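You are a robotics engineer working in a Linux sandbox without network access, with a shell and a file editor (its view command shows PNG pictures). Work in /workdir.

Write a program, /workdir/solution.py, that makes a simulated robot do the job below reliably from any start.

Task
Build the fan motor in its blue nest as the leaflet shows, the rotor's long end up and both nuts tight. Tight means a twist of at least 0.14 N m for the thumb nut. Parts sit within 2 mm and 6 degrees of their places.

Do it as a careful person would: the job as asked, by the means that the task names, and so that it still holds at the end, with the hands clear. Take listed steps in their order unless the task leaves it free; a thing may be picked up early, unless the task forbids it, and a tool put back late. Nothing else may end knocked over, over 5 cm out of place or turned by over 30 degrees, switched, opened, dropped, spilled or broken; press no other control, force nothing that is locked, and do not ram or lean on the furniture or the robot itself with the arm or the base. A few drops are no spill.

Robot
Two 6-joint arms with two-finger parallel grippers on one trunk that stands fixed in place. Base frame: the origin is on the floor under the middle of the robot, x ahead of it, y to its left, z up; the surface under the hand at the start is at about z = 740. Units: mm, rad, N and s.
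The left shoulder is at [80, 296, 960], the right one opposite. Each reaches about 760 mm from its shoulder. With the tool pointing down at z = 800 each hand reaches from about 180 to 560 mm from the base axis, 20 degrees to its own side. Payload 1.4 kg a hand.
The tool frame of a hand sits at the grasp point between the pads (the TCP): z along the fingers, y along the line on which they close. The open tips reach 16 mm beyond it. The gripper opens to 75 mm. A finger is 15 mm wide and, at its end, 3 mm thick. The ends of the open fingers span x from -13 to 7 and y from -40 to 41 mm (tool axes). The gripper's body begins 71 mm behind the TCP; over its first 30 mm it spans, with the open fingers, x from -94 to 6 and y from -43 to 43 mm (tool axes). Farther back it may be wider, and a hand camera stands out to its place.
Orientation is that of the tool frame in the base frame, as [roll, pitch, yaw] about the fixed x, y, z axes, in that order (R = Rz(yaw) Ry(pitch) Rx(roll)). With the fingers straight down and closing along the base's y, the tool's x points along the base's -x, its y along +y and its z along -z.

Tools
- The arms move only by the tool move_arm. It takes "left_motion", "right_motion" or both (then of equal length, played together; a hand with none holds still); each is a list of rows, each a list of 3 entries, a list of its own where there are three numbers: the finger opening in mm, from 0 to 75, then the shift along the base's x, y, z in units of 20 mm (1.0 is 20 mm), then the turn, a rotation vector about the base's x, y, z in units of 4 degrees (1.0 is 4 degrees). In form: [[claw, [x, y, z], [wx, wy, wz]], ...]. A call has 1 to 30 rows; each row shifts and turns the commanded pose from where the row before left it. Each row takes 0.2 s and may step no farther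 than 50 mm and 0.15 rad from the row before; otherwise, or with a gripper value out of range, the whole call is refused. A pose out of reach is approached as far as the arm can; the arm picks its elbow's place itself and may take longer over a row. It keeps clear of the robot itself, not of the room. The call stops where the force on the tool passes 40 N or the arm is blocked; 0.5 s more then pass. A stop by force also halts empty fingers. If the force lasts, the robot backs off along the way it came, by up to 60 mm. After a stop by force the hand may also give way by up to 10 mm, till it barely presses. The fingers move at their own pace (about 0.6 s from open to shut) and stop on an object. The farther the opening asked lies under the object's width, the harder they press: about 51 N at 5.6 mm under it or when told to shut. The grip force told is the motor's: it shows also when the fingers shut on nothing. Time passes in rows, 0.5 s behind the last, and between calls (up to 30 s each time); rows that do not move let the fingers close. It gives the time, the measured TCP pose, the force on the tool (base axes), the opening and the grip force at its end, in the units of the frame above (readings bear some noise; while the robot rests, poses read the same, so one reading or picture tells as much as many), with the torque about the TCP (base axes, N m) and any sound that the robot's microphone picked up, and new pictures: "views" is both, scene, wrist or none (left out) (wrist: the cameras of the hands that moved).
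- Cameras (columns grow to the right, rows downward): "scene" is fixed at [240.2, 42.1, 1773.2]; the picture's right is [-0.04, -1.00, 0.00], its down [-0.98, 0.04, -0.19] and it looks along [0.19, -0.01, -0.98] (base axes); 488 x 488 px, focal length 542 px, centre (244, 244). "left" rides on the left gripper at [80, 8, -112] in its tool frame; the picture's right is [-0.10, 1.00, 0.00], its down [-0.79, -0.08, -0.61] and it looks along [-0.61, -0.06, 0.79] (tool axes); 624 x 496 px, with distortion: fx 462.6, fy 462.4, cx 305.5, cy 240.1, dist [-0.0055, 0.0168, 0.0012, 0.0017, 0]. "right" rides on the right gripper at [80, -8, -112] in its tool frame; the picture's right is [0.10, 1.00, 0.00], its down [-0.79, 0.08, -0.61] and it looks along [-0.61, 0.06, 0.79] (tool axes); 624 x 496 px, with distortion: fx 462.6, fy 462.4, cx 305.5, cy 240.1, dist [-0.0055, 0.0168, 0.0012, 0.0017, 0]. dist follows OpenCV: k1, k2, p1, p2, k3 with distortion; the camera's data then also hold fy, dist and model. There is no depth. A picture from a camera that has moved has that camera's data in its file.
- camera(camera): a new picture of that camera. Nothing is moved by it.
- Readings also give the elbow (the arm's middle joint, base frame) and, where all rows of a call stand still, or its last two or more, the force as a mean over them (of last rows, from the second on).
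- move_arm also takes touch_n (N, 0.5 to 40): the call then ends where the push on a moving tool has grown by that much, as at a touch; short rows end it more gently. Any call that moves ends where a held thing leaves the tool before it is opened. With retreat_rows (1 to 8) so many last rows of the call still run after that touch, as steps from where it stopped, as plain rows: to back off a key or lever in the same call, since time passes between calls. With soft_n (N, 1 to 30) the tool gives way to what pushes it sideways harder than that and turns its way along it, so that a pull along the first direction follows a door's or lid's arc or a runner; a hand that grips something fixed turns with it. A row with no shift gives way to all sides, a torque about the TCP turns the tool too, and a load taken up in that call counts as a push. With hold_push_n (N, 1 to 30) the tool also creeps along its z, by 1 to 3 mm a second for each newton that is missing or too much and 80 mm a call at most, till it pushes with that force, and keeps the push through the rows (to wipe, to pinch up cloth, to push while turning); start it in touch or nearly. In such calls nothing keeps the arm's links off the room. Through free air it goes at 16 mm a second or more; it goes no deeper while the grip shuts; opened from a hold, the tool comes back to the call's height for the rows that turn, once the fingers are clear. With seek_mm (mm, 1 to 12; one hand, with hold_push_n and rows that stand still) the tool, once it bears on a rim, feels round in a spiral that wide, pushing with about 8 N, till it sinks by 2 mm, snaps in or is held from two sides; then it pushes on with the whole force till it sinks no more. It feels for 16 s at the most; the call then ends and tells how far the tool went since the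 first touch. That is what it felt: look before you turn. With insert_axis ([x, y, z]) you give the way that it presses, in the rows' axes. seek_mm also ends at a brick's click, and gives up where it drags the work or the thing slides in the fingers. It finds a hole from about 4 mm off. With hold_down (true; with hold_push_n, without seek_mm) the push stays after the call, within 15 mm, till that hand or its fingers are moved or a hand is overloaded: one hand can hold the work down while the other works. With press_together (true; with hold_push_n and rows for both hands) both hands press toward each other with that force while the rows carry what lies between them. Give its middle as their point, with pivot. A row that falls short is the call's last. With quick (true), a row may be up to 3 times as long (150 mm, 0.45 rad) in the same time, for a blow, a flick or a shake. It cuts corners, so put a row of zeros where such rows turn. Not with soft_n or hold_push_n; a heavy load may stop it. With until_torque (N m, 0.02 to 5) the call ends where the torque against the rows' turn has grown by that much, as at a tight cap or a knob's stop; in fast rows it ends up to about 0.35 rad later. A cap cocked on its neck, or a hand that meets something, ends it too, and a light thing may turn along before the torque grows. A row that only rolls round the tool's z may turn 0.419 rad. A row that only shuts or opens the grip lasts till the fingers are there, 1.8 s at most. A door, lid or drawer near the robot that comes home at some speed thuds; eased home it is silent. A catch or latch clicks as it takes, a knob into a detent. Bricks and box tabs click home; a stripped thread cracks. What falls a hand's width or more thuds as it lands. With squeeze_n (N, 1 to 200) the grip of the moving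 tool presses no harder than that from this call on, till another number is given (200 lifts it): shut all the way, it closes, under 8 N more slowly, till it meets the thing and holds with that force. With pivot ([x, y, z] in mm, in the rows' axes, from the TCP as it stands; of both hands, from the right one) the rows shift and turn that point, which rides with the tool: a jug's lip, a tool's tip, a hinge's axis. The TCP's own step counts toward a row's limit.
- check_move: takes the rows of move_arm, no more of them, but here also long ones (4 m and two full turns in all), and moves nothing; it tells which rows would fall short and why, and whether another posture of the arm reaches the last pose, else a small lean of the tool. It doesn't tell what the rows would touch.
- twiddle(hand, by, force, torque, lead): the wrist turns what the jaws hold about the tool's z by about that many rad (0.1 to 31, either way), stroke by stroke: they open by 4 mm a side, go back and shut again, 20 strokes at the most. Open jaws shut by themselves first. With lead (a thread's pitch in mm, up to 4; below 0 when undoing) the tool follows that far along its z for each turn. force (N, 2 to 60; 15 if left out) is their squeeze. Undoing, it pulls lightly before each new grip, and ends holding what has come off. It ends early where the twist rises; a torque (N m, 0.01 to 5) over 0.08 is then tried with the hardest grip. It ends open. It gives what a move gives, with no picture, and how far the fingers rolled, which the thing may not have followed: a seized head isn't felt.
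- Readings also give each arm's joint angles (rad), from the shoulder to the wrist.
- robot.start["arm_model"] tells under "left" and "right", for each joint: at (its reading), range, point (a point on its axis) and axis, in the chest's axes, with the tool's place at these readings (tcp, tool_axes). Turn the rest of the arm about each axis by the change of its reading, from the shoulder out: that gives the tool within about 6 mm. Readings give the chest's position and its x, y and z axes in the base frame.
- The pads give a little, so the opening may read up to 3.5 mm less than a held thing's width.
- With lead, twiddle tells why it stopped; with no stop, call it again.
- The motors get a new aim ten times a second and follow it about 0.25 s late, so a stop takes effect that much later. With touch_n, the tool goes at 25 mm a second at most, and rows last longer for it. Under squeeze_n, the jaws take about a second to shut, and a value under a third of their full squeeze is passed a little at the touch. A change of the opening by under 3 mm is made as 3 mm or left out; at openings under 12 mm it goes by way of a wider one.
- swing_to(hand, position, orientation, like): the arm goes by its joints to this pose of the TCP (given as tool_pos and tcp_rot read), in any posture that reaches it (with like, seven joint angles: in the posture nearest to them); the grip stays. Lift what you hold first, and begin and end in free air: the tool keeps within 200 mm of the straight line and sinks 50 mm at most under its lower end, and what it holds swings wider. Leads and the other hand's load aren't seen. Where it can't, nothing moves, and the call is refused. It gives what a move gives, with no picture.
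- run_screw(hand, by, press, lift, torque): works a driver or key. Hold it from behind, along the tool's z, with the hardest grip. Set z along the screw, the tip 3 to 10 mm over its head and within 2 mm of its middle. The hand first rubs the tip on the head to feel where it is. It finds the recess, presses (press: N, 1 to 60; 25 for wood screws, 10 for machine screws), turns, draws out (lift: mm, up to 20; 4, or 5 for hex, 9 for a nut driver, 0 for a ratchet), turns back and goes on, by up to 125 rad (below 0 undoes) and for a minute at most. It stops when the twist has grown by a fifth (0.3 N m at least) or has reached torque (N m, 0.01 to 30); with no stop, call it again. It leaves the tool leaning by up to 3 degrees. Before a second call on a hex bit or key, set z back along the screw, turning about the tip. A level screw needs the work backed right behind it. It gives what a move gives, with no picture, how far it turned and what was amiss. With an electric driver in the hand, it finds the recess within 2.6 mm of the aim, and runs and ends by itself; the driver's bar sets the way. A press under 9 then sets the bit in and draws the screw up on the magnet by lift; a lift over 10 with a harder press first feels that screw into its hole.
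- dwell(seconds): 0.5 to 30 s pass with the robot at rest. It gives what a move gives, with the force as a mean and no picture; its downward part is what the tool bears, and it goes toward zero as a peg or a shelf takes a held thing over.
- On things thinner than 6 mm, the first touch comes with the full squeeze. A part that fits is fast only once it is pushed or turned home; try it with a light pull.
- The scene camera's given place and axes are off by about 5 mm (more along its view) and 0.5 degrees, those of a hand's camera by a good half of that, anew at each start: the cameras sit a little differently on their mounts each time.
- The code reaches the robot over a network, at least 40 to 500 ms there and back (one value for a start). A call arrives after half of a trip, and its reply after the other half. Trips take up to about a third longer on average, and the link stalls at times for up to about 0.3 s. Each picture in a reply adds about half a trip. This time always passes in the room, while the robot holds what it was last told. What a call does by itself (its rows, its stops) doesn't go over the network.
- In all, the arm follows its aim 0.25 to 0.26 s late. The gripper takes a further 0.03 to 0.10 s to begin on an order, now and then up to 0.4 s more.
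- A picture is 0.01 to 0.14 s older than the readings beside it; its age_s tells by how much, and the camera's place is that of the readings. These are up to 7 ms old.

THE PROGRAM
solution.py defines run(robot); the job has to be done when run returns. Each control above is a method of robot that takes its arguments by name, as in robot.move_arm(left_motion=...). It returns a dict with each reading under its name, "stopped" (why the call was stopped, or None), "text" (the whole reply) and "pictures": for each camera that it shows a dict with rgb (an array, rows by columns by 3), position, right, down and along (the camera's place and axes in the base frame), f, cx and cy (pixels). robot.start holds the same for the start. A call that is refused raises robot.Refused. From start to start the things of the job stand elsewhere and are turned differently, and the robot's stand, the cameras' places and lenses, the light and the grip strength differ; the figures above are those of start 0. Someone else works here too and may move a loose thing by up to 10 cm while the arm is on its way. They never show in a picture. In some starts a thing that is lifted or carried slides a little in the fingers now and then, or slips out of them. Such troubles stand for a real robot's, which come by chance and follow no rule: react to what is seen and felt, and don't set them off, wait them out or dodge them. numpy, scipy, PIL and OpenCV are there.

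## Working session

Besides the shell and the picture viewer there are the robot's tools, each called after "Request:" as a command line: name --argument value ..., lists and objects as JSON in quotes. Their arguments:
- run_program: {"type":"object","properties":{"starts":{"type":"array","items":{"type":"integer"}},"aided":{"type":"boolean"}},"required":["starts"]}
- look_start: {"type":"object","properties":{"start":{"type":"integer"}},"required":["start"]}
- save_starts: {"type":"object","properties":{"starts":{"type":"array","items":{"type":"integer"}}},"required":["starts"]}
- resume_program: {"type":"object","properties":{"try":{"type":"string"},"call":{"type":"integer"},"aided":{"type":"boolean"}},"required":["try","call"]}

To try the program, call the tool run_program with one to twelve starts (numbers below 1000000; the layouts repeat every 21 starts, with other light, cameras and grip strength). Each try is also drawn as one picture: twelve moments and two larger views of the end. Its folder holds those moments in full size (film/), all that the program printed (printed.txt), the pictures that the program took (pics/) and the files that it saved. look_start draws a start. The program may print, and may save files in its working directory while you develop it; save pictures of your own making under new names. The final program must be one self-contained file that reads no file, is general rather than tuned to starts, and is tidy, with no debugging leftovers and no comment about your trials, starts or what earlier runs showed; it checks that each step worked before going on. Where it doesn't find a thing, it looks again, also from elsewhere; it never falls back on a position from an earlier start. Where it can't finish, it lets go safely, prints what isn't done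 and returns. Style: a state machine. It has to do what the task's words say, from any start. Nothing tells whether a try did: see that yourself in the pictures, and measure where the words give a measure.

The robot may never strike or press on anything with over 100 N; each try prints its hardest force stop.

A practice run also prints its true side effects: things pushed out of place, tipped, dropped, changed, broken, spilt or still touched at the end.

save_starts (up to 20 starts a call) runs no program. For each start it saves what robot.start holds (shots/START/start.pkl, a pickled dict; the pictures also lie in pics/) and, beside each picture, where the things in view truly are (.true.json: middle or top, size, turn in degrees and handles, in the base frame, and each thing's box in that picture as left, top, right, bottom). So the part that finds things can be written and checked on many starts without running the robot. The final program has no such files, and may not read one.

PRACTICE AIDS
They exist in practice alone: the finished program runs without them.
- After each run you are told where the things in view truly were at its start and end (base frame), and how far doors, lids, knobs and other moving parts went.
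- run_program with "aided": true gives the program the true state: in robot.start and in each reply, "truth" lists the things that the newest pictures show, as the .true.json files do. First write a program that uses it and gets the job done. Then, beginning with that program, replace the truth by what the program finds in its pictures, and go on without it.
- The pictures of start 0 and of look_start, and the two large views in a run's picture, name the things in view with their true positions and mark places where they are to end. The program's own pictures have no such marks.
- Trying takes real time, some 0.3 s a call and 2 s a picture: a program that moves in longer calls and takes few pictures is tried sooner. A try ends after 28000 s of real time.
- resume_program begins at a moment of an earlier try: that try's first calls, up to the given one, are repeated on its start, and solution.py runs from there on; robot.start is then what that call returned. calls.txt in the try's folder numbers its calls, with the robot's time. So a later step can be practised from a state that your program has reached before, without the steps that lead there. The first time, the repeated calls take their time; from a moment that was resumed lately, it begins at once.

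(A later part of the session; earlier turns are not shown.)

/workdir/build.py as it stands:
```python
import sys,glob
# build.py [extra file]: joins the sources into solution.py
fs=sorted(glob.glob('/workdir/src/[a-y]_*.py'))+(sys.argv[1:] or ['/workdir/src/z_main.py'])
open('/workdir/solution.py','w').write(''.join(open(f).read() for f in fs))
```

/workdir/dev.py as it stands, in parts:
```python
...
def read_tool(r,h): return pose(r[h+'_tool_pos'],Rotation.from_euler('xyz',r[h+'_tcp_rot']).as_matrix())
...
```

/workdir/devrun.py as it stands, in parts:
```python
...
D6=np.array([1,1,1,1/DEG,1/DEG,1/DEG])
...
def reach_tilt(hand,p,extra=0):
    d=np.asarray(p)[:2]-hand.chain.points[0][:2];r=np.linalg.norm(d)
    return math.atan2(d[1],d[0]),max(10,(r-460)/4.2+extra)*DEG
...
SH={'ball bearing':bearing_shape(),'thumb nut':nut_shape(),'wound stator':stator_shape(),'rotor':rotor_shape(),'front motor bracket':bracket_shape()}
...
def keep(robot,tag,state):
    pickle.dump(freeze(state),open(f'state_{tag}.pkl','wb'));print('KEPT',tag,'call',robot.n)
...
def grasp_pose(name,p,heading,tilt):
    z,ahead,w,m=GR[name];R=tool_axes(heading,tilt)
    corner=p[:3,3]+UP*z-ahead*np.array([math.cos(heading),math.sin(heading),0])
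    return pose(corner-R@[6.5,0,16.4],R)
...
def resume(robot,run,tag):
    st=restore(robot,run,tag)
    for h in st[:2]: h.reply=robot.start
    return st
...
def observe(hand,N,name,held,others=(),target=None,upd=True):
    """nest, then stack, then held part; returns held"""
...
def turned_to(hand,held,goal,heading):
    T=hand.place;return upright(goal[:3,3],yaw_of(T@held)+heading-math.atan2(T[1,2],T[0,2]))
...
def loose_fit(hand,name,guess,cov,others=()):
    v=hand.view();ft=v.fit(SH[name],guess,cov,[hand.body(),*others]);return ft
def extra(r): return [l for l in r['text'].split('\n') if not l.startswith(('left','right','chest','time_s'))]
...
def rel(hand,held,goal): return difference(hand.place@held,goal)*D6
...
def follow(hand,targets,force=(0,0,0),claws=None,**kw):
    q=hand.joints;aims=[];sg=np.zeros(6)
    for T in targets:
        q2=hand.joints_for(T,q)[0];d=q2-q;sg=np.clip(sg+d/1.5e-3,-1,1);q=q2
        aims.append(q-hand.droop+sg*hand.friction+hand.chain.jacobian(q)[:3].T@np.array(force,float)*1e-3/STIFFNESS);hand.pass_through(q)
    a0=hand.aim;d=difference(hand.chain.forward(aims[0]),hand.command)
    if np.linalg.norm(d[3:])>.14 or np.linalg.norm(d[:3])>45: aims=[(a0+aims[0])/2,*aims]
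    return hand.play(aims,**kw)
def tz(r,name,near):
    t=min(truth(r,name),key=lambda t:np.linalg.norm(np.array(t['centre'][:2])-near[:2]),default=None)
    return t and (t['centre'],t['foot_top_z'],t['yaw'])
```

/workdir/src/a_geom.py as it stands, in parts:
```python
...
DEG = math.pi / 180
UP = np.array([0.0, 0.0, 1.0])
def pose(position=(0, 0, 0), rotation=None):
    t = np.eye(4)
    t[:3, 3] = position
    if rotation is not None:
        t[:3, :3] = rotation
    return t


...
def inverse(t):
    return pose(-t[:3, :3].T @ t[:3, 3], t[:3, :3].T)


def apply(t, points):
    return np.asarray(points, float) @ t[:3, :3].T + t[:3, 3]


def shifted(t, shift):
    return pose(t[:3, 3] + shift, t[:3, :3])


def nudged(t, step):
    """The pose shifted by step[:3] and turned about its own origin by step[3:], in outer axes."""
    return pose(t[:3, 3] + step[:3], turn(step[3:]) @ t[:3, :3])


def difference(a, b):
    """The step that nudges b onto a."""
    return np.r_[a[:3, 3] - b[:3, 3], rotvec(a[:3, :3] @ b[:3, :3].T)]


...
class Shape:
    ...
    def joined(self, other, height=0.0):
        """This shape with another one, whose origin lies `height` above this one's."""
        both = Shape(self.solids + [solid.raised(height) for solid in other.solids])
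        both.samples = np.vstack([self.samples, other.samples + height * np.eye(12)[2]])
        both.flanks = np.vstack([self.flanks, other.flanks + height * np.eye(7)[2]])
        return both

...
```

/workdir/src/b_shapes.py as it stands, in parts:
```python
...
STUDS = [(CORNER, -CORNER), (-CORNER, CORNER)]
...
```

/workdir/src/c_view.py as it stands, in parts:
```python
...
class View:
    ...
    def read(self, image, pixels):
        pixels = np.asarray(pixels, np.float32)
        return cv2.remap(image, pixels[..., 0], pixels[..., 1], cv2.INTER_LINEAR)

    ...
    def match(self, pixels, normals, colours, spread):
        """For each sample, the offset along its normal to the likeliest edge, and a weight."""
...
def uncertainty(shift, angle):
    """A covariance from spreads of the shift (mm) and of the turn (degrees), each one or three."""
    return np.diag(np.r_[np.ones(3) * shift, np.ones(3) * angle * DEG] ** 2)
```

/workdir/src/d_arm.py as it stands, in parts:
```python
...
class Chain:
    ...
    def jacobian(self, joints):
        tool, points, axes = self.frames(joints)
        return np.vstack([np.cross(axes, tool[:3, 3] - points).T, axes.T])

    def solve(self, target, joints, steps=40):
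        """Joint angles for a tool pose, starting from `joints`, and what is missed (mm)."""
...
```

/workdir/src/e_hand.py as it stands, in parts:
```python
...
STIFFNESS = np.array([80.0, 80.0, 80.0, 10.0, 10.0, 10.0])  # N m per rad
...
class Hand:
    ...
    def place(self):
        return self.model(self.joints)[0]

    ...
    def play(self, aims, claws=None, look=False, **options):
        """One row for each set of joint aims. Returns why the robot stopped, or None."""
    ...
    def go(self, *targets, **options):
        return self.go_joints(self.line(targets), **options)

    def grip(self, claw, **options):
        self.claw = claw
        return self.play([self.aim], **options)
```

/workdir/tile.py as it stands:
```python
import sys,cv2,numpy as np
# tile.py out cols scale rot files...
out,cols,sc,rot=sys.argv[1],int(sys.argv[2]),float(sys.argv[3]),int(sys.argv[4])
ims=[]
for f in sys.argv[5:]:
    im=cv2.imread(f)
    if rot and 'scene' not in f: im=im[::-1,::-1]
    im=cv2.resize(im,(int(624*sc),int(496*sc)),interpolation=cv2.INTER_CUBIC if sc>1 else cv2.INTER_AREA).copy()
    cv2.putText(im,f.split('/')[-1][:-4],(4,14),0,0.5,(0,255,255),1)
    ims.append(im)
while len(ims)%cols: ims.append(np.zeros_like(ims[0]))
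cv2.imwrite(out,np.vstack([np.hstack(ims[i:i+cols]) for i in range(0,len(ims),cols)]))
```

Request:
resume_program --try "022_start0" --call 224 --aided true

```text
start 0: the program ran to its end; ended at 582 s after 64 calls; force stops 0; side effects: mo nut1 is still touched; picture: runs/023_start0/film.png
truly, at the start (base frame, mm): ball bearing middle [375.0, 290.0, 743.0], turned 59.0 degrees; ball bearing middle [471.0, 242.0, 743.0], turned 153.0 degrees; wound stator middle [564.0, 305.0, 758.0], turned -24.0 degrees; rotor middle [667.0, 159.0, 786.0], turned -28.0 degrees; front motor bracket middle [454.0, -231.0, 752.0], turned 71.0 degrees; thumb nut middle [640.0, 85.0, 746.0], turned -143.0 degrees; thumb nut middle [513.0, -36.0, 746.0], turned 20.0 degrees; rear motor bracket middle [535.0, 90.0, 783.0], turned -90.0 degrees
truly, at the end (base frame, mm): wound stator middle [535.0, 89.0, 785.0], turned -1.0 degrees; rotor middle [534.0, 89.0, 802.0], turned -38.0 degrees; front motor bracket middle [535.0, 89.0, 807.0], turned 90.0 degrees; thumb nut middle [640.0, 85.0, 746.0], turned -143.0 degrees; thumb nut middle [511.0, 112.0, 827.0], turned 95.0 degrees; rear motor bracket middle [534.0, 89.0, 788.0], turned -90.0 degrees; motor leaflet middle [810.0, 169.0, 873.0], turned -88.0 degrees
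 -34.64 740.02]
  closed 16.3 51.5 [-1.62 -0.4   1.15 -0.6  -3.6   0.1 ]
  held 0.88 83 change [-0.19  0.52 -0.12  0.   -0.06 -0.  ] at [ 6.86  0.13 20.28] open 16.3
  held 0.87 82 change [-0.25  0.03  0.37 -0.04  0.27  0.03] at [ 6.6   0.16 20.65] open 16.3
  lift miss [-0.33  3.08 -0.22 -1.95  0.17  0.07]
  lift miss [ 0.17 -3.47  5.96 -5.6  -0.56  0.24]
  lift miss [-0.19 12.49 -7.24  9.56  0.37 -0.18]
  lift miss [ 0.11 -5.18 -2.81 -0.03 -1.59  0.42]
  droop change [3.54 5.67 0.31 0.8  2.   1.3 ] JtF [ 0.    5.28  3.31  1.11  0.02 -0.01] [-2.4, 1.3, 1.4]
(0.6, 0.84, 0.65) [-1.35 -1.83 -1.93  0.28  0.35 -0.26]
(0.8, 0.8, 0.82) [ 1.55 -0.88  1.55 -0.44  0.28 -0.83]
   hover [ -1.49   0.87 -14.45   0.65  -0.47   1.01] (0.8, 0.8, 0.83)
   hover [-0.74 -2.45 -0.15  0.17 -0.25 -0.4 ] (0.81, 0.76, 0.84)
   hover [-0.05  0.28  0.59  1.11 -0.59  0.8 ] (0.78, 0.75, 0.83)
   hover [-1.18 -2.85 -1.28  0.38 -0.57 -1.76] (0.77, 0.76, 0.84)
   hover [-0.43 -1.02  1.78  0.02 -0.03 -0.53] (0.82, 0.78, 0.83)
KEPT n1 call 24
from [1.44 0.94 2.71] to [ 1.08  1.02 -1.82  0.04 -0.37  0.26] (0.81, 0.75, 0.84) [-1.7, 1.7, 2.1] ([512.0, 113.0, 823.0], [817.0, 830.0], 85.0)
from [-2.09 -0.96  2.48] to [-0.57 -0.14 -3.29 -0.    0.12 -0.01] (0.85, 0.74, 0.87) [-0.2, 0.9, 2.4] ([512.0, 113.0, 822.0], [816.0, 828.0], 98.0)
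from [ 0.46 -0.56  1.95] to [-0.41 -0.1  -3.82 -0.54  0.37 -0.31] (0.82, 0.75, 0.9) [0.2, -0.5, 2.3] ([511.0, 113.0, 821.0], [815.0, 827.0], 97.0)
from [-1.87  2.42 -1.03] to [-0.69  1.9  -0.82 -0.11  0.29  0.64] (0.82, 0.76, 0.89) [-1.8, 1.2, 1.8] ([511.0, 115.0, 824.0], [818.0, 830.0], 98.0)
from [0.02 1.69 0.66] to [ 0.44 -0.54 -3.99 -0.59  0.15 -0.33] (0.78, 0.77, 0.85) [-0.4, -0.4, 1.6] ([511.0, 113.0, 821.0], [815.0, 827.0], 97.0)
from [ 2.33 -0.11  6.89] to [ 3.2  -1.24 -1.26  0.67 -0.82  1.42] (0.79, 0.78, 0.82) [1.2, -1.8, 3.5] ([514.0, 113.0, 824.0], [818.0, 831.0], 97.0)
from [ 1.21 -1.64  4.58] to [ 0.36  0.02 -4.12 -0.16 -0.01  0.15] (0.78, 0.77, 0.83) [1.7, -1.8, 4.9] ([512.0, 114.0, 821.0], [815.0, 827.0], 96.0)
from [-0.86 -0.29 -3.58] to [ 0.36  0.05 -4.32 -0.44  0.45  0.82] (0.75, 0.77, 0.88) [1.2, -0.5, 2.9] ([511.0, 114.0, 821.0], [815.0, 827.0], 96.0)
from [-0.42 -0.16 -3.92] to [-0.11 -0.1  -4.15 -0.44  0.39  0.4 ] (0.78, 0.79, 0.88) [-0.5, 1.1, -0.8] ([510.0, 113.0, 822.0], [816.0, 828.0], 96.0)
from [-0.7  -0.25 -3.67] to [ 0.37 -0.04 -4.49  0.04  0.41  0.4 ] (0.8, 0.78, 0.88) [1.8, 0.4, -2.1] ([511.0, 112.0, 822.0], [816.0, 829.0], 95.0)
```

```bash
cd /workdir; cat runs/023_start0/printed.txt | sed -n 10,30p|cut -c1-150; tail -1 runs/023_start0/calls.txt;  ls runs/023_start0/pics/*.png | wc -l; python tile.py tmp/t.png 3 0.9 1 $(ls runs/023_start0/pics/*.png | awk 'NR==3||NR==10||NR==15||NR==18||NR==21||NR==24')
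```

```text
  miss [-0.5   0.83 -1.38  0.23  0.13  0.06]
  see 0.93 121 [-0.   -0.13  0.48 -0.02 -0.01  0.01] [510.73 -34.64 740.02]
  closed 16.3 51.5 [-1.62 -0.4   1.15 -0.6  -3.6   0.1 ]
  held 0.88 83 change [-0.19  0.52 -0.12  0.   -0.06 -0.  ] at [ 6.86  0.13 20.28] open 16.3
  held 0.87 82 change [-0.25  0.03  0.37 -0.04  0.27  0.03] at [ 6.6   0.16 20.65] open 16.3
  lift miss [-0.33  3.08 -0.22 -1.95  0.17  0.07]
  lift miss [ 0.17 -3.47  5.96 -5.6  -0.56  0.24]
  lift miss [-0.19 12.49 -7.24  9.56  0.37 -0.18]
  lift miss [ 0.11 -5.18 -2.81 -0.03 -1.59  0.42]
  droop change [3.54 5.67 0.31 0.8  2.   1.3 ] JtF [ 0.    5.28  3.31  1.11  0.02 -0.01] [-2.4, 1.3, 1.4]
(0.6, 0.84, 0.65) [-1.35 -1.83 -1.93  0.28  0.35 -0.26]
(0.8, 0.8, 0.82) [ 1.55 -0.88  1.55 -0.44  0.28 -0.83]
   hover [ -1.49   0.87 -14.45   0.65  -0.47   1.01] (0.8, 0.8, 0.83)
   hover [-0.74 -2.45 -0.15  0.17 -0.25 -0.4 ] (0.81, 0.76, 0.84)
   hover [-0.05  0.28  0.59  1.11 -0.59  0.8 ] (0.78, 0.75, 0.83)
   hover [-1.18 -2.85 -1.28  0.38 -0.57 -1.76] (0.77, 0.76, 0.84)
   hover [-0.43 -1.02  1.78  0.02 -0.03 -0.53] (0.82, 0.78, 0.83)
KEPT n1 call 24
from [1.44 0.94 2.71] to [ 1.08  1.02 -1.82  0.04 -0.37  0.26] (0.81, 0.75, 0.84) [-1.7, 1.7, 2.1] ([512.0, 113.0, 823.0], [817.0, 830.0], 85.0)
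from [-2.09 -0.96  2.48] to [-0.57 -0.14 -3.29 -0.    0.12 -0.01] (0.85, 0.74, 0.87) [-0.2, 0.9, 2.4] ([512.0, 113.0, 822.0], [816.0, 828.0], 98.0)
from [ 0.46 -0.56  1.95] to [-0.41 -0.1  -3.82 -0.54  0.37 -0.31] (0.82, 0.75, 0.9) [0.2, -0.5, 2.3] ([511.0, 113.0, 821.0], [815.0, 827.0], 97.0)
288 582.4 s move_arm
47
```

View /workdir/tmp/t.png

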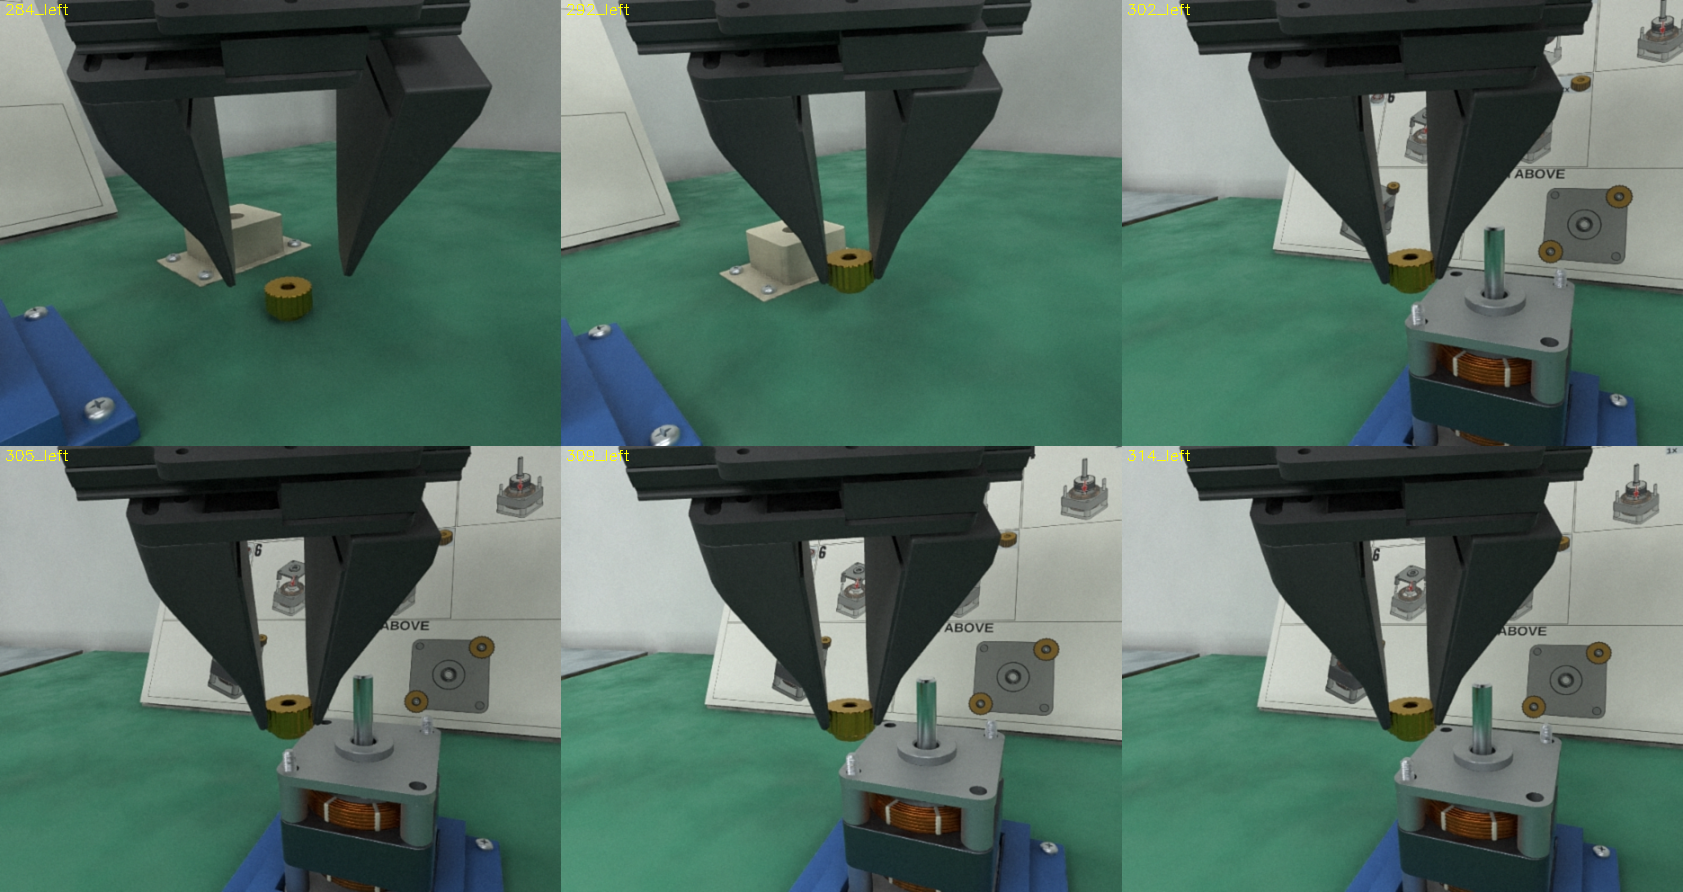

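```bash
cd /workdir; cat > exp13.py <<'EOF'
def twist(hand):
    # torque about the vertical through the tool from the joints' deflection
    J=hand.chain.jacobian(hand.joints);J[:3]*=1e-3
    return np.linalg.solve(J.T,(hand.aim+hand.droop-hand.joints)*STIFFNESS)
def main(robot):
    L,R,tr,N,held=resume(robot,'023_start0','n1');name='thumb nut'
    ST=REAR.joined(SH['wound stator'],22);SR=ST.joined(SH['rotor'],10);SB=SR.joined(SH['ball bearing'],58.7);SF=SB.joined(SH['front motor bracket'],50)
    s=STUDS[1];hd,tl=reach_tilt(L,apply(N,[*s,0]))
    G=lambda z,off=(0,0):shifted(turned_to(L,held,L.subject@pose([*s,z]),hd+55*DEG),[*off,0])
    for i in range(6):
        L.free=True;L.go(G(85)@inverse(held),pace=6,look=True);held=observe(L,N,name,held,target=SF)
        L.go(G(80.5)@inverse(held),pace=3,look=True);held=observe(L,N,name,held,target=SF);a=rel(L,held,G(78.5))
        L.free=False;L.go(shifted(L.place,UP*(-a[2]-7)),pace=1.5,look=True);held=observe(L,N,name,held,target=SF);b=rel(L,held,G(78.5))
        print('from',a[:3],'to',b,L.last,L.reply['left_ft_force'],tz(L.reply,name,L.place[:3,3]))
        if b[2]<-2.8: break
        L.go(shifted(L.place,UP*12),pace=3)
    keep(robot,'n2',(L,R,tr,N,held))
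    z=75
    for i in range(8):
        p=apply(L.subject,[*s,z]);T=lambda h:grasp_pose(name,pose(p),hd+h*DEG,35*DEG)
        st=follow(L,[T(h) for h in [*np.linspace(55,-55,16),-55]],force=(0,0,-3 if i<2 else 0),look=True)
        observe(L,N,None,None,others=[(SH[name],pose(p))],target=SF)
        print(i,'end',st,difference(L.place,T(-55))*D6,'W',twist(L),L.reply['left_torque'],tz(L.reply,name,p),extra(L.reply)[1:])
        L.grip(30)
        st=follow(L,[T(h) for h in [*np.linspace(-55,55,16),55]],look=True)
        observe(L,N,None,None,others=[(SH[name],pose(p))],target=SF)
        ft=loose_fit(L,name,pose(p),uncertainty([.3,.3,2],.1),[(SF,L.subject)]);z=apply(inverse(L.subject),ft.place[:3,3])[2]
        print('  back',st,difference(L.place,T(55))*D6,'W',twist(L),tz(L.reply,name,p),'z',round(z,2),round(ft.agreement,2),L.last)
        L.grip(0,squeeze_n=12)
    keep(robot,'n3',(L,R,tr,N,z))
EOF
python build.py devrun.py exp13.py
```

```text
(no output)
```

Request:
resume_program --try "023_start0" --call 248 --aided true

```text
start 0: the program ran to its end; ended at 575 s after 35 calls; force stops 0; side effects: mo nut1 is still touched; picture: runs/024_start0/film.png
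truly, at the start (base frame, mm): ball bearing middle [375.0, 290.0, 743.0], turned 59.0 degrees; ball bearing middle [471.0, 242.0, 743.0], turned 153.0 degrees; wound stator middle [564.0, 305.0, 758.0], turned -24.0 degrees; rotor middle [667.0, 159.0, 786.0], turned -28.0 degrees; front motor bracket middle [454.0, -231.0, 752.0], turned 71.0 degrees; thumb nut middle [640.0, 85.0, 746.0], turned -143.0 degrees; thumb nut middle [513.0, -36.0, 746.0], turned 20.0 degrees; rear motor bracket middle [535.0, 90.0, 783.0], turned -90.0 degrees
truly, at the end (base frame, mm): wound stator middle [535.0, 90.0, 780.0], turned 0.0 degrees; rotor middle [535.0, 90.0, 796.0], turned -39.0 degrees; front motor bracket middle [535.0, 90.0, 802.0], turned 91.0 degrees; thumb nut middle [640.0, 85.0, 746.0], turned -143.0 degrees; thumb nut middle [512.0, 113.0, 819.0], turned -52.0 degrees; rear motor bracket middle [535.0, 90.0, 783.0], turned -90.0 degrees; motor leaflet middle [810.0, 169.0, 873.0], turned -88.0 degrees
21.0], [815.0, 827.0], -16.0) []
  back None [ 1.57  0.62 -0.38  0.07 -0.68 -0.35] W [ 9.71 -8.77 -0.19  1.78  2.51  1.42] ([511.0, 113.0, 821.0], [815.0, 827.0], -16.0) z 74.53 0.88 (0.8, 0.74, 0)
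1 end None [ 0.49 -0.06 -0.06 -0.06 -0.35  0.2 ] W [15.19 -1.59 -2.93  0.78  3.5  -1.73] [0.01, 0.01, 0.12] ([511.0, 113.0, 821.0], [815.0, 827.0], -126.0) []
  back None [ 1.01  0.64  0.39  3.26 -0.91 -0.53] W [-7.06  8.59 -3.16 -1.97 -2.06 -1.46] ([511.0, 113.0, 821.0], [815.0, 827.0], -126.0) z 74.2 0.84 (0.77, 0.72, 0)
2 end None [ 0.21 -0.65  1.36 -1.76 -2.99  0.55] W [ 67.6  -10.31   8.     5.37  16.02  -7.69] [0.01, 0.04, 0.05] ([512.0, 113.0, 821.0], [814.0, 827.0], 125.0) []
  back None [ 1.08  0.3   1.84  3.06 -0.87 -0.23] W [-7.78  9.46 -3.92 -2.11 -2.36 -1.65] ([512.0, 113.0, 821.0], [815.0, 827.0], 125.0) z 74.06 0.89 (0.76, 0.75, 0)
3 end None [-0.05 -0.22  0.27 -1.71 -2.84  0.38] W [63.92 -9.98  7.73  5.12 15.19 -7.24] [0.0, 0.01, 0.08] ([512.0, 113.0, 820.0], [814.0, 826.0], 18.0) []
  back None [ 0.79  0.11  0.12  3.3  -0.92 -0.35] W [-8.2  10.32 -3.2  -2.3  -2.39 -1.78] ([512.0, 113.0, 820.0], [814.0, 826.0], 18.0) z 73.71 0.88 (0.75, 0.74, 0)
4 end None [-0.07 -0.01  0.09 -1.58 -2.8   0.3 ] W [63.37 -9.92  7.58  5.04 15.07 -7.13] [0.03, 0.06, 0.06] ([512.0, 113.0, 820.0], [814.0, 826.0], -97.0) []
  back None [-0.05  0.86 -0.12  3.3  -0.88 -0.44] W [-2.92  5.98 -2.24 -1.48 -0.94 -0.94] ([512.0, 113.0, 820.0], [814.0, 826.0], -97.0) z 73.56 0.83 (0.78, 0.72, 0)
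5 end None [-0.32  0.5   0.29 -1.53 -2.92  0.57] W [ 67.52 -10.5    8.06   5.33  16.05  -7.58] [-0.03, 0.05, 0.06] ([512.0, 113.0, 820.0], [814.0, 826.0], 169.0) []
  back None [-0.09  0.31  1.03  3.14 -0.83 -0.46] W [-5.06  7.57 -3.16 -1.76 -1.61 -1.28] ([512.0, 113.0, 820.0], [814.0, 826.0], 169.0) z 73.23 0.86 (0.76, 0.74, 0)
6 end None [-0.07 -0.07  1.64 -1.54 -2.85  0.58] W [64.19 -9.82  7.22  5.02 15.21 -7.22] [0.04, -0.08, 0.13] ([512.0, 113.0, 820.0], [814.0, 826.0], 62.0) []
  back None [ 0.45  0.63  0.25  3.32 -0.82 -0.37] W [-7.85  9.8  -3.31 -2.21 -2.33 -1.72] ([512.0, 113.0, 820.0], [814.0, 826.0], 62.0) z 73.07 0.88 (0.77, 0.74, 0)
7 end None [ 0.2  -0.6   0.71 -1.82 -2.93  0.33] W [ 66.42 -10.27   7.88   5.3   15.77  -7.51] [-0.02, -0.05, 0.03] ([512.0, 113.0, 819.0], [813.0, 825.0], -52.0) []
  back None [ 0.57  0.3   0.11  3.13 -1.05 -0.49] W [-5.06  7.44 -2.67 -1.74 -1.51 -1.24] ([512.0, 113.0, 819.0], [813.0, 825.0], -52.0) z 72.71 0.83 (0.79, 0.74, 0)
KEPT n3 call 35
```

```bash
cd /workdir; d=$(ls -d runs/0* | tail -1); echo $d; cat $d/printed.txt | cut -c1-260; tail -1 $d/calls.txt
```

```text
runs/024_start0
from [-0.19  0.57  1.92] to [ 0.65  0.42 -4.09  0.11  0.02 -0.27] (0.75, 0.73, 0.87) [1.0, -1.0, 4.0] ([511.0, 113.0, 821.0], [815.0, 827.0], 90.0)
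KEPT n2 call 3
0 end None [ 0.61  1.34 -1.42  0.41 -0.17  0.22] W [ 9.33 -0.7  -3.51  0.28  2.12 -1.06] [0.11, -0.11, 0.09] ([511.0, 113.0, 821.0], [815.0, 827.0], -16.0) []
  back None [ 1.57  0.62 -0.38  0.07 -0.68 -0.35] W [ 9.71 -8.77 -0.19  1.78  2.51  1.42] ([511.0, 113.0, 821.0], [815.0, 827.0], -16.0) z 74.53 0.88 (0.8, 0.74, 0)
1 end None [ 0.49 -0.06 -0.06 -0.06 -0.35  0.2 ] W [15.19 -1.59 -2.93  0.78  3.5  -1.73] [0.01, 0.01, 0.12] ([511.0, 113.0, 821.0], [815.0, 827.0], -126.0) []
  back None [ 1.01  0.64  0.39  3.26 -0.91 -0.53] W [-7.06  8.59 -3.16 -1.97 -2.06 -1.46] ([511.0, 113.0, 821.0], [815.0, 827.0], -126.0) z 74.2 0.84 (0.77, 0.72, 0)
2 end None [ 0.21 -0.65  1.36 -1.76 -2.99  0.55] W [ 67.6  -10.31   8.     5.37  16.02  -7.69] [0.01, 0.04, 0.05] ([512.0, 113.0, 821.0], [814.0, 827.0], 125.0) []
  back None [ 1.08  0.3   1.84  3.06 -0.87 -0.23] W [-7.78  9.46 -3.92 -2.11 -2.36 -1.65] ([512.0, 113.0, 821.0], [815.0, 827.0], 125.0) z 74.06 0.89 (0.76, 0.75, 0)
3 end None [-0.05 -0.22  0.27 -1.71 -2.84  0.38] W [63.92 -9.98  7.73  5.12 15.19 -7.24] [0.0, 0.01, 0.08] ([512.0, 113.0, 820.0], [814.0, 826.0], 18.0) []
  back None [ 0.79  0.11  0.12  3.3  -0.92 -0.35] W [-8.2  10.32 -3.2  -2.3  -2.39 -1.78] ([512.0, 113.0, 820.0], [814.0, 826.0], 18.0) z 73.71 0.88 (0.75, 0.74, 0)
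4 end None [-0.07 -0.01  0.09 -1.58 -2.8   0.3 ] W [63.37 -9.92  7.58  5.04 15.07 -7.13] [0.03, 0.06, 0.06] ([512.0, 113.0, 820.0], [814.0, 826.0], -97.0) []
  back None [-0.05  0.86 -0.12  3.3  -0.88 -0.44] W [-2.92  5.98 -2.24 -1.48 -0.94 -0.94] ([512.0, 113.0, 820.0], [814.0, 826.0], -97.0) z 73.56 0.83 (0.78, 0.72, 0)
5 end None [-0.32  0.5   0.29 -1.53 -2.92  0.57] W [ 67.52 -10.5    8.06   5.33  16.05  -7.58] [-0.03, 0.05, 0.06] ([512.0, 113.0, 820.0], [814.0, 826.0], 169.0) []
  back None [-0.09  0.31  1.03  3.14 -0.83 -0.46] W [-5.06  7.57 -3.16 -1.76 -1.61 -1.28] ([512.0, 113.0, 820.0], [814.0, 826.0], 169.0) z 73.23 0.86 (0.76, 0.74, 0)
6 end None [-0.07 -0.07  1.64 -1.54 -2.85  0.58] W [64.19 -9.82  7.22  5.02 15.21 -7.22] [0.04, -0.08, 0.13] ([512.0, 113.0, 820.0], [814.0, 826.0], 62.0) []
  back None [ 0.45  0.63  0.25  3.32 -0.82 -0.37] W [-7.85  9.8  -3.31 -2.21 -2.33 -1.72] ([512.0, 113.0, 820.0], [814.0, 826.0], 62.0) z 73.07 0.88 (0.77, 0.74, 0)
7 end None [ 0.2  -0.6   0.71 -1.82 -2.93  0.33] W [ 66.42 -10.27   7.88   5.3   15.77  -7.51] [-0.02, -0.05, 0.03] ([512.0, 113.0, 819.0], [813.0, 825.0], -52.0) []
  back None [ 0.57  0.3   0.11  3.13 -1.05 -0.49] W [-5.06  7.44 -2.67 -1.74 -1.51 -1.24] ([512.0, 113.0, 819.0], [813.0, 825.0], -52.0) z 72.71 0.83 (0.79, 0.74, 0)
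KEPT n3 call 35
283 575.2 s move_arm
```

```bash
cd /workdir; cat > an18.py <<'EOF'
exec(open('dev.py').read())
log=pickle.load(open('runs/024_start0/calls.pkl','rb'))
cmd=None
for i,(n,kw,r) in enumerate(log[:16]):
    if 'left_tool_pos' not in r: continue
    T=read_tool(r,'left')
    if cmd is None: cmd=T
    for c,s,w in kw.get('left_motion',[]): cmd=nudged(cmd,np.r_[np.array(s)*20,np.array(w)*4*DEG])
    print(i,len(kw.get('left_motion',[])),{k:v for k,v in kw.items() if 'motion' not in k},difference(T,cmd)*D6,r['time_s'],r['left_joint angles'],r['left_opening'],r['left_finger_force'],r['stopped'],[l for l in r['text'].split('\n') if not l.startswith(('left','right','chest','time_s'))])
EOF
python an18.py | cut -c1-420
```

```text
0 0 {} [0. 0. 0. 0. 0. 0.] 472.2 [0.529, 0.644, 0.0, 1.559, 0.511, 2.084, 0.923] 16.3 50.9 None []
1 8 {'views': 'wrist'} [-0.55 -1.46 10.59 -0.83 -0.91 -0.91] 474.5 [0.534, 0.672, 0.0, 1.497, 0.602, 2.119, 1.026] 16.3 50.7 None []
2 6 {'views': 'wrist'} [ 2.01 -3.36 15.29 -1.41 -1.29 -0.48] 476.6 [0.536, 0.674, 0.0, 1.517, 0.578, 2.119, 1.018] 16.3 51.6 None []
3 9 {'views': 'wrist'} [ 3.11 -2.67 18.54 -0.83 -1.5  -0.73] 479.3 [0.536, 0.684, 0.0, 1.525, 0.557, 2.119, 1.019] 16.3 51.1 None []
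4 18 {'views': 'wrist'} [ 8.04 -7.65 22.93 -1.47 -1.52 -0.81] 483.9 [0.278, 0.679, 0.0, 1.529, 0.55, 1.038, -0.97] 16.1 50.9 None []
5 1 {} [ 8.44 -7.85 24.23 -1.55 -1.73 -0.79] 485.5 [0.278, 0.677, 0.0, 1.527, 0.55, 1.04, -0.97] 30.0 0.0 None []
6 18 {'views': 'wrist'} [ 0.55 -1.6  11.71 -1.17 -1.2  -0.95] 489.8 [0.524, 0.684, 0.0, 1.513, 0.569, 2.094, 1.018] 30.0 0.0 None []
7 1 {'squeeze_n': 12} [ 0.25 -1.6  11.81 -1.1  -1.15 -0.71] 491.9 [0.525, 0.684, 0.0, 1.511, 0.574, 2.096, 1.023] 17.2 11.1 None []
8 18 {'views': 'wrist'} [ 7.95 -8.92 24.43 -1.95 -1.86 -0.66] 496.2 [0.276, 0.675, 0.0, 1.534, 0.541, 1.033, -0.967] 17.2 11.0 None []
9 1 {} [ 8.25 -9.42 25.53 -2.05 -1.97 -0.71] 497.6 [0.278, 0.674, 0.0, 1.532, 0.541, 1.033, -0.967] 30.3 0.0 None []
10 18 {'views': 'wrist'} [-0.14 -1.81 11.71  1.97 -1.28 -0.84] 501.9 [0.543, 0.707, 0.0, 1.482, 0.604, 2.149, 1.018] 30.3 0.2 None []
11 1 {'squeeze_n': 12} [ 0.26 -2.11 12.71  2.03 -1.37 -0.67] 504.2 [0.543, 0.709, 0.0, 1.475, 0.611, 2.15, 1.023] 16.2 13.3 None []
12 18 {'views': 'wrist'} [-1.54 -4.72 14.44 -2.1  -2.25 -0.06] 508.5 [0.274, 0.634, 0.0, 1.616, 0.442, 1.021, -0.958] 16.2 13.7 None []
13 1 {} [-1.54 -4.52 14.44 -2.18 -2.17 -0.36] 510.1 [0.272, 0.635, 0.0, 1.613, 0.447, 1.018, -0.963] 30.1 0.1 None []
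14 18 {'views': 'wrist'} [-0.04 -2.13 12.99  1.84 -1.38 -0.8 ] 514.3 [0.543, 0.705, 0.0, 1.48, 0.607, 2.149, 1.021] 30.1 0.2 None []
15 1 {'squeeze_n': 12} [ 0.06 -2.33 11.79  1.92 -1.33 -0.56] 516.3 [0.543, 0.71, 0.0, 1.477, 0.609, 2.15, 1.026] 17.4 10.7 None []
```

```bash
cd /workdir; cat > an18.py <<'EOF'
exec(open('dev.py').read())
log=pickle.load(open('runs/024_start0/calls.pkl','rb'))
for i in (9,10): print(log[i][2]['text'],'\n',[k for k in log[i][2]])
import glob,collections,re
c=collections.Counter()
for f in glob.glob('runs/*/calls.pkl'):
    for n,kw,r in pickle.load(open(f,'rb'))[1:]:
        for l in r.get('text','').split('\n'):
            if not re.match(r'(left|right|chest|time_s)[_ a-z]*:',l): c[re.sub(r'[-\d.]+','#',l)[:400]]+=1
for k,v in c.most_common(): print(v,k)
EOF
python an18.py | cut -c1-420
```

```text
time_s: 497.6
left_tool_pos: [511.4, 115.2, 842.0]
left_tcp_rot: [3.082, 0.653, 1.768]
left_ft_force: [0.4, -1.1, 0.2]
left_mean force: [1.35, -0.65, -0.25]
left_torque: [0.04, -0.01, 0.01]
left_opening: 30.3
left_finger_force: 0.0
left_joint angles: [0.278, 0.674, 0.0, 1.532, 0.541, 1.033, -0.967]
left_elbow: [237.9, 248.9, 1166.1]
left hand out of reach, approached as far as the arm can: row 1 (row 1: the arm can't take that pose from this posture; short by 0.0 mm and 0.052 rad)
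right_tool_pos: [341.4, -415.9, 979.6]
right_tcp_rot: [-3.131, 0.197, -3.121]
right_ft_force: [-2.1, 1.5, -1.3]
right_mean force: [-2.26, 1.84, -1.52]
right_torque: [-0.06, -0.03, -0.04]
right_opening: 75.0
right_finger_force: 0.1
right_joint angles: [-0.372, 0.103, 0.0, 1.702, 1.15, 1.506, -0.386]
right_elbow: [104.0, -317.1, 1223.0]
left joints allow a turn about the tool's z of: [1.047, -3.142]
chest position: [-0.0, 0.2, 960.0]
chest axes: [[1.0, 0.0, 0.0], [0.0, 1.0, 0.0], [0.0, 0.0, 1.0]] 
 ['stopped', 'text', 'time_s', 'left_tool_pos', 'left_tcp_rot', 'left_ft_force', 'left_mean force', 'left_torque', 'left_opening', 'left_finger_force', 'left_joint angles', 'left_elbow', 'left hand out of reach, approached as far as the arm can', 'right_tool_pos', 'right_tcp_rot', 'right_ft_force', 'right_mean force', 'right_torque', 'right_opening', 'right_finger_force', 'right_joint angles', 'right_elbow', "left jo
time_s: 501.9
left_tool_pos: [505.4, 100.7, 840.5]
left_tcp_rot: [-3.114, 0.663, -2.551]
left_ft_force: [-4.2, 4.8, -0.1]
left_mean force: [-5.27, 4.9, 0.34]
left_torque: [-0.02, 0.05, -0.03]
left_opening: 30.3
left_finger_force: 0.2
left_joint angles: [0.543, 0.707, 0.0, 1.482, 0.604, 2.149, 1.018]
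left_elbow: [224.1, 200.8, 1161.2]
right_tool_pos: [341.4, -415.9, 979.6]
right_tcp_rot: [-3.131, 0.197, -3.121]
right_ft_force: [-2.0, 1.8, -1.1]
right_mean force: [-2.32, 2.0, -1.44]
right_torque: [-0.1, -0.02, -0.03]
right_opening: 75.0
right_finger_force: 0.2
right_joint angles: [-0.372, 0.103, 0.0, 1.702, 1.15, 1.506, -0.386]
right_elbow: [104.0, -317.1, 1223.0]
left joints allow a turn about the tool's z of: [3.142, -0.873]
chest position: [-0.0, 0.2, 960.0]
chest axes: [[1.0, 0.0, 0.0], [0.0, 1.0, 0.0], [0.0, 0.0, 1.0]] 
 ['stopped', 'text', 'time_s', 'left_tool_pos', 'left_tcp_rot', 'left_ft_force', 'left_mean force', 'left_torque', 'left_opening', 'left_finger_force', 'left_joint angles', 'left_elbow', 'right_tool_pos', 'right_tcp_rot', 'right_ft_force', 'right_mean force', 'right_torque', 'right_opening', 'right_finger_force', 'right_joint angles', 'right_elbow', "left joints allow a turn about the tool's z of", 'chest position', 
744 left joints allow a turn about the tool's z of: [#, #]
41 right joints allow a turn about the tool's z of: [#, #]
4 the left tool went since the first touch: [#, #, #]
1 left hand out of reach, approached as far as the arm can: row # (row #: the arm can't take that pose from this posture; short by # mm and # rad)
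```

```bash
cd /workdir; cat > exp13.py <<'EOF'
def tq(hand,p):
    r=hand.reply;F=np.array(r.get(hand.name+'_mean force') or r[hand.name+'_ft_force'])
    return round(r[hand.name+'_torque'][2]+np.cross(hand.place[:3,3]-p,F)[2]*1e-3,3),F
def notes(r): return [l for l in r['text'].split('\n') if 'reach' in l or not l.startswith(('left','right','chest','time_s'))]
def main(robot):
    L,R,tr,N,held=resume(robot,'024_start0','n2');name='thumb nut'
    ST=REAR.joined(SH['wound stator'],22);SR=ST.joined(SH['rotor'],10);SB=SR.joined(SH['ball bearing'],58.7);SF=SB.joined(SH['front motor bracket'],50)
    s=STUDS[1];hd,tl=reach_tilt(L,apply(N,[*s,0]))
    z=75
    for i in range(24):
        p=apply(L.subject,[*s,z]);T=lambda h:grasp_pose(name,pose(p),hd+h*DEG,35*DEG)
        st=follow(L,[T(h) for h in [*np.linspace(55,-55,16),-55]],force=(0,0,-1.5 if i<1 else 0))
        print(i,'end',st,difference(L.place,T(-55))*D6,tq(L,p),L.opening,tz(L.reply,name,p) if 'truth' in L.reply else '',notes(L.reply))
        L.play([L.joints-L.droop,L.joints-L.droop],claws=[0,30]);n1=notes(L.reply)
        st=follow(L,[T(h) for h in [*np.linspace(-55,55,16),55]],look=True)
        observe(L,N,None,None,others=[(SH[name],pose(p))],target=SF)
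        ft=loose_fit(L,name,pose(p),uncertainty([.3,.3,2],.1),[(SF,L.subject)]);z0=z;z=apply(inverse(L.subject),ft.place[:3,3])[2]
        print('  back',st,difference(L.place,T(55))*D6,tz(L.reply,name,p)[1:],'z',round(z,2),round(ft.agreement,2),n1,notes(L.reply))
        if z<70.6: keep(robot,'n3_%d'%i,(L,R,tr,N,z))
        L.grip(0,squeeze_n=12)
EOF
python build.py devrun.py exp13.py
```

```text
(no output)
```

Request:
resume_program --try "024_start0" --call 251 --aided true

```text
start 0: the program ran to its end; ended at 756 s after 96 calls; force stops 0; side effects: mo nut1 is still touched; picture: runs/025_start0/film.png
truly, at the start (base frame, mm): ball bearing middle [375.0, 290.0, 743.0], turned 59.0 degrees; ball bearing middle [471.0, 242.0, 743.0], turned 153.0 degrees; wound stator middle [564.0, 305.0, 758.0], turned -24.0 degrees; rotor middle [667.0, 159.0, 786.0], turned -28.0 degrees; front motor bracket middle [454.0, -231.0, 752.0], turned 71.0 degrees; thumb nut middle [640.0, 85.0, 746.0], turned -143.0 degrees; thumb nut middle [513.0, -36.0, 746.0], turned 20.0 degrees; rear motor bracket middle [535.0, 90.0, 783.0], turned -90.0 degrees
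truly, at the end (base frame, mm): wound stator middle [535.0, 89.0, 780.0], turned -1.0 degrees; rotor middle [535.0, 90.0, 796.0], turned -40.0 degrees; front motor bracket middle [535.0, 90.0, 802.0], turned 90.0 degrees; thumb nut middle [640.0, 85.0, 746.0], turned -143.0 degrees; thumb nut middle [512.0, 114.0, 816.0], turned 76.0 degrees; rear motor bracket middle [535.0, 90.0, 783.0], turned -91.0 degrees; motor leaflet middle [810.0, 169.0, 873.0], turned -88.0 degrees
.9,  1.5, -0.8])) 16.2 ([512.0, 113.0, 818.0], [812.0, 824.0], -56.0) []
  back None [ 0.15 -1.49  0.34 -0.26 -0.39  0.1 ] ([812.0, 824.0], -56.0) z 71.16 0.88 [] []
15 end None [ 0.34  1.99 -0.1   0.26 -0.39  0.54] (np.float64(0.102), array([-5.3, -0.2,  0.9])) 17.2 ([512.0, 113.0, 817.0], [811.0, 823.0], -164.0) []
  back None [-0.1  -1.07 -0.03 -0.17 -0.22 -0.04] ([811.0, 823.0], -164.0) z 70.91 0.89 [] []
16 end None [ 0.16  1.65 -1.08  0.31 -0.26  0.65] (np.float64(0.102), array([-5.7,  0.9, -0.7])) 16.2 ([512.0, 113.0, 817.0], [811.0, 823.0], 83.0) []
  back None [-0.07 -0.05  0.59  0.04 -0.11  0.01] ([811.0, 823.0], 83.0) z 70.71 0.87 [] []
17 end None [ 0.56  1.65  0.24  0.4  -0.58  0.5 ] (np.float64(0.122), array([-5.5, -0.1,  1. ])) 16.2 ([512.0, 113.0, 817.0], [811.0, 823.0], -10.0) []
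  back None [-0.04 -1.35  0.63  0.03 -0.15 -0.03] ([811.0, 823.0], -10.0) z 70.46 0.88 [] []
KEPT n3_17 call 71
18 end None [ 0.44  2.09  0.18  0.57 -0.38  0.56] (np.float64(0.124), array([-10.7,   1.8,   0.7])) 17.2 ([512.0, 113.0, 817.0], [811.0, 823.0], -117.0) []
  back None [-0.02 -1.88 -0.56  0.2  -0.31  0.06] ([811.0, 823.0], -117.0) z 70.22 0.84 [] []
KEPT n3_18 call 75
19 end None [ 0.39  1.94 -0.7   0.51 -0.36  0.62] (np.float64(0.114), array([-5.7,  0.7, -0.5])) 16.2 ([512.0, 113.0, 817.0], [811.0, 823.0], 128.0) []
  back None [-0.16 -1.17  0.53 -0.16 -0.1  -0.02] ([811.0, 823.0], 128.0) z 70.04 0.87 [] []
KEPT n3_19 call 79
20 end None [ 0.83  1.29  0.36  0.26 -0.69  0.54] (np.float64(0.094), array([-4.7,  0.8, -0.2])) 16.2 ([512.0, 113.0, 816.0], [810.0, 822.0], 79.0) []
  back None [-0.18 -2.17 -0.03 -0.26  0.16  0.16] ([810.0, 822.0], 79.0) z 70.2 0.86 [] []
KEPT n3_20 call 83
21 end None [ 1.68  1.19 -0.24  0.3  -0.72  0.78] (np.float64(0.094), array([-6.2,  0.1, -0.6])) 16.3 ([512.0, 113.0, 816.0], [810.0, 822.0], 79.0) []
  back None [-0.29 -1.75  0.15  0.04 -0.05  0.05] ([810.0, 822.0], 79.0) z 70.03 0.89 [] []
KEPT n3_21 call 87
22 end None [ 1.68  0.97  0.17  0.25 -0.78  0.54] (np.float64(0.129), array([-5.6, -0.2,  1.5])) 16.5 ([512.0, 114.0, 816.0], [810.0, 822.0], 76.0) []
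  back None [-0.69 -1.23 -0.13 -0.26 -0.12  0.14] ([810.0, 822.0], 76.0) z 70.14 0.85 [] []
KEPT n3_22 call 91
23 end None [ 0.67  1.45 -0.66  0.41 -0.47  0.42] (np.float64(0.106), array([-6.3,  0.4, -0.2])) 16.6 ([512.0, 114.0, 816.0], [810.0, 822.0], 76.0) []
  back None [-1.81 -1.5  -0.5   0.15 -0.09  0.18] ([810.0, 822.0], 76.0) z 69.98 0.87 [] []
KEPT n3_23 call 95
```

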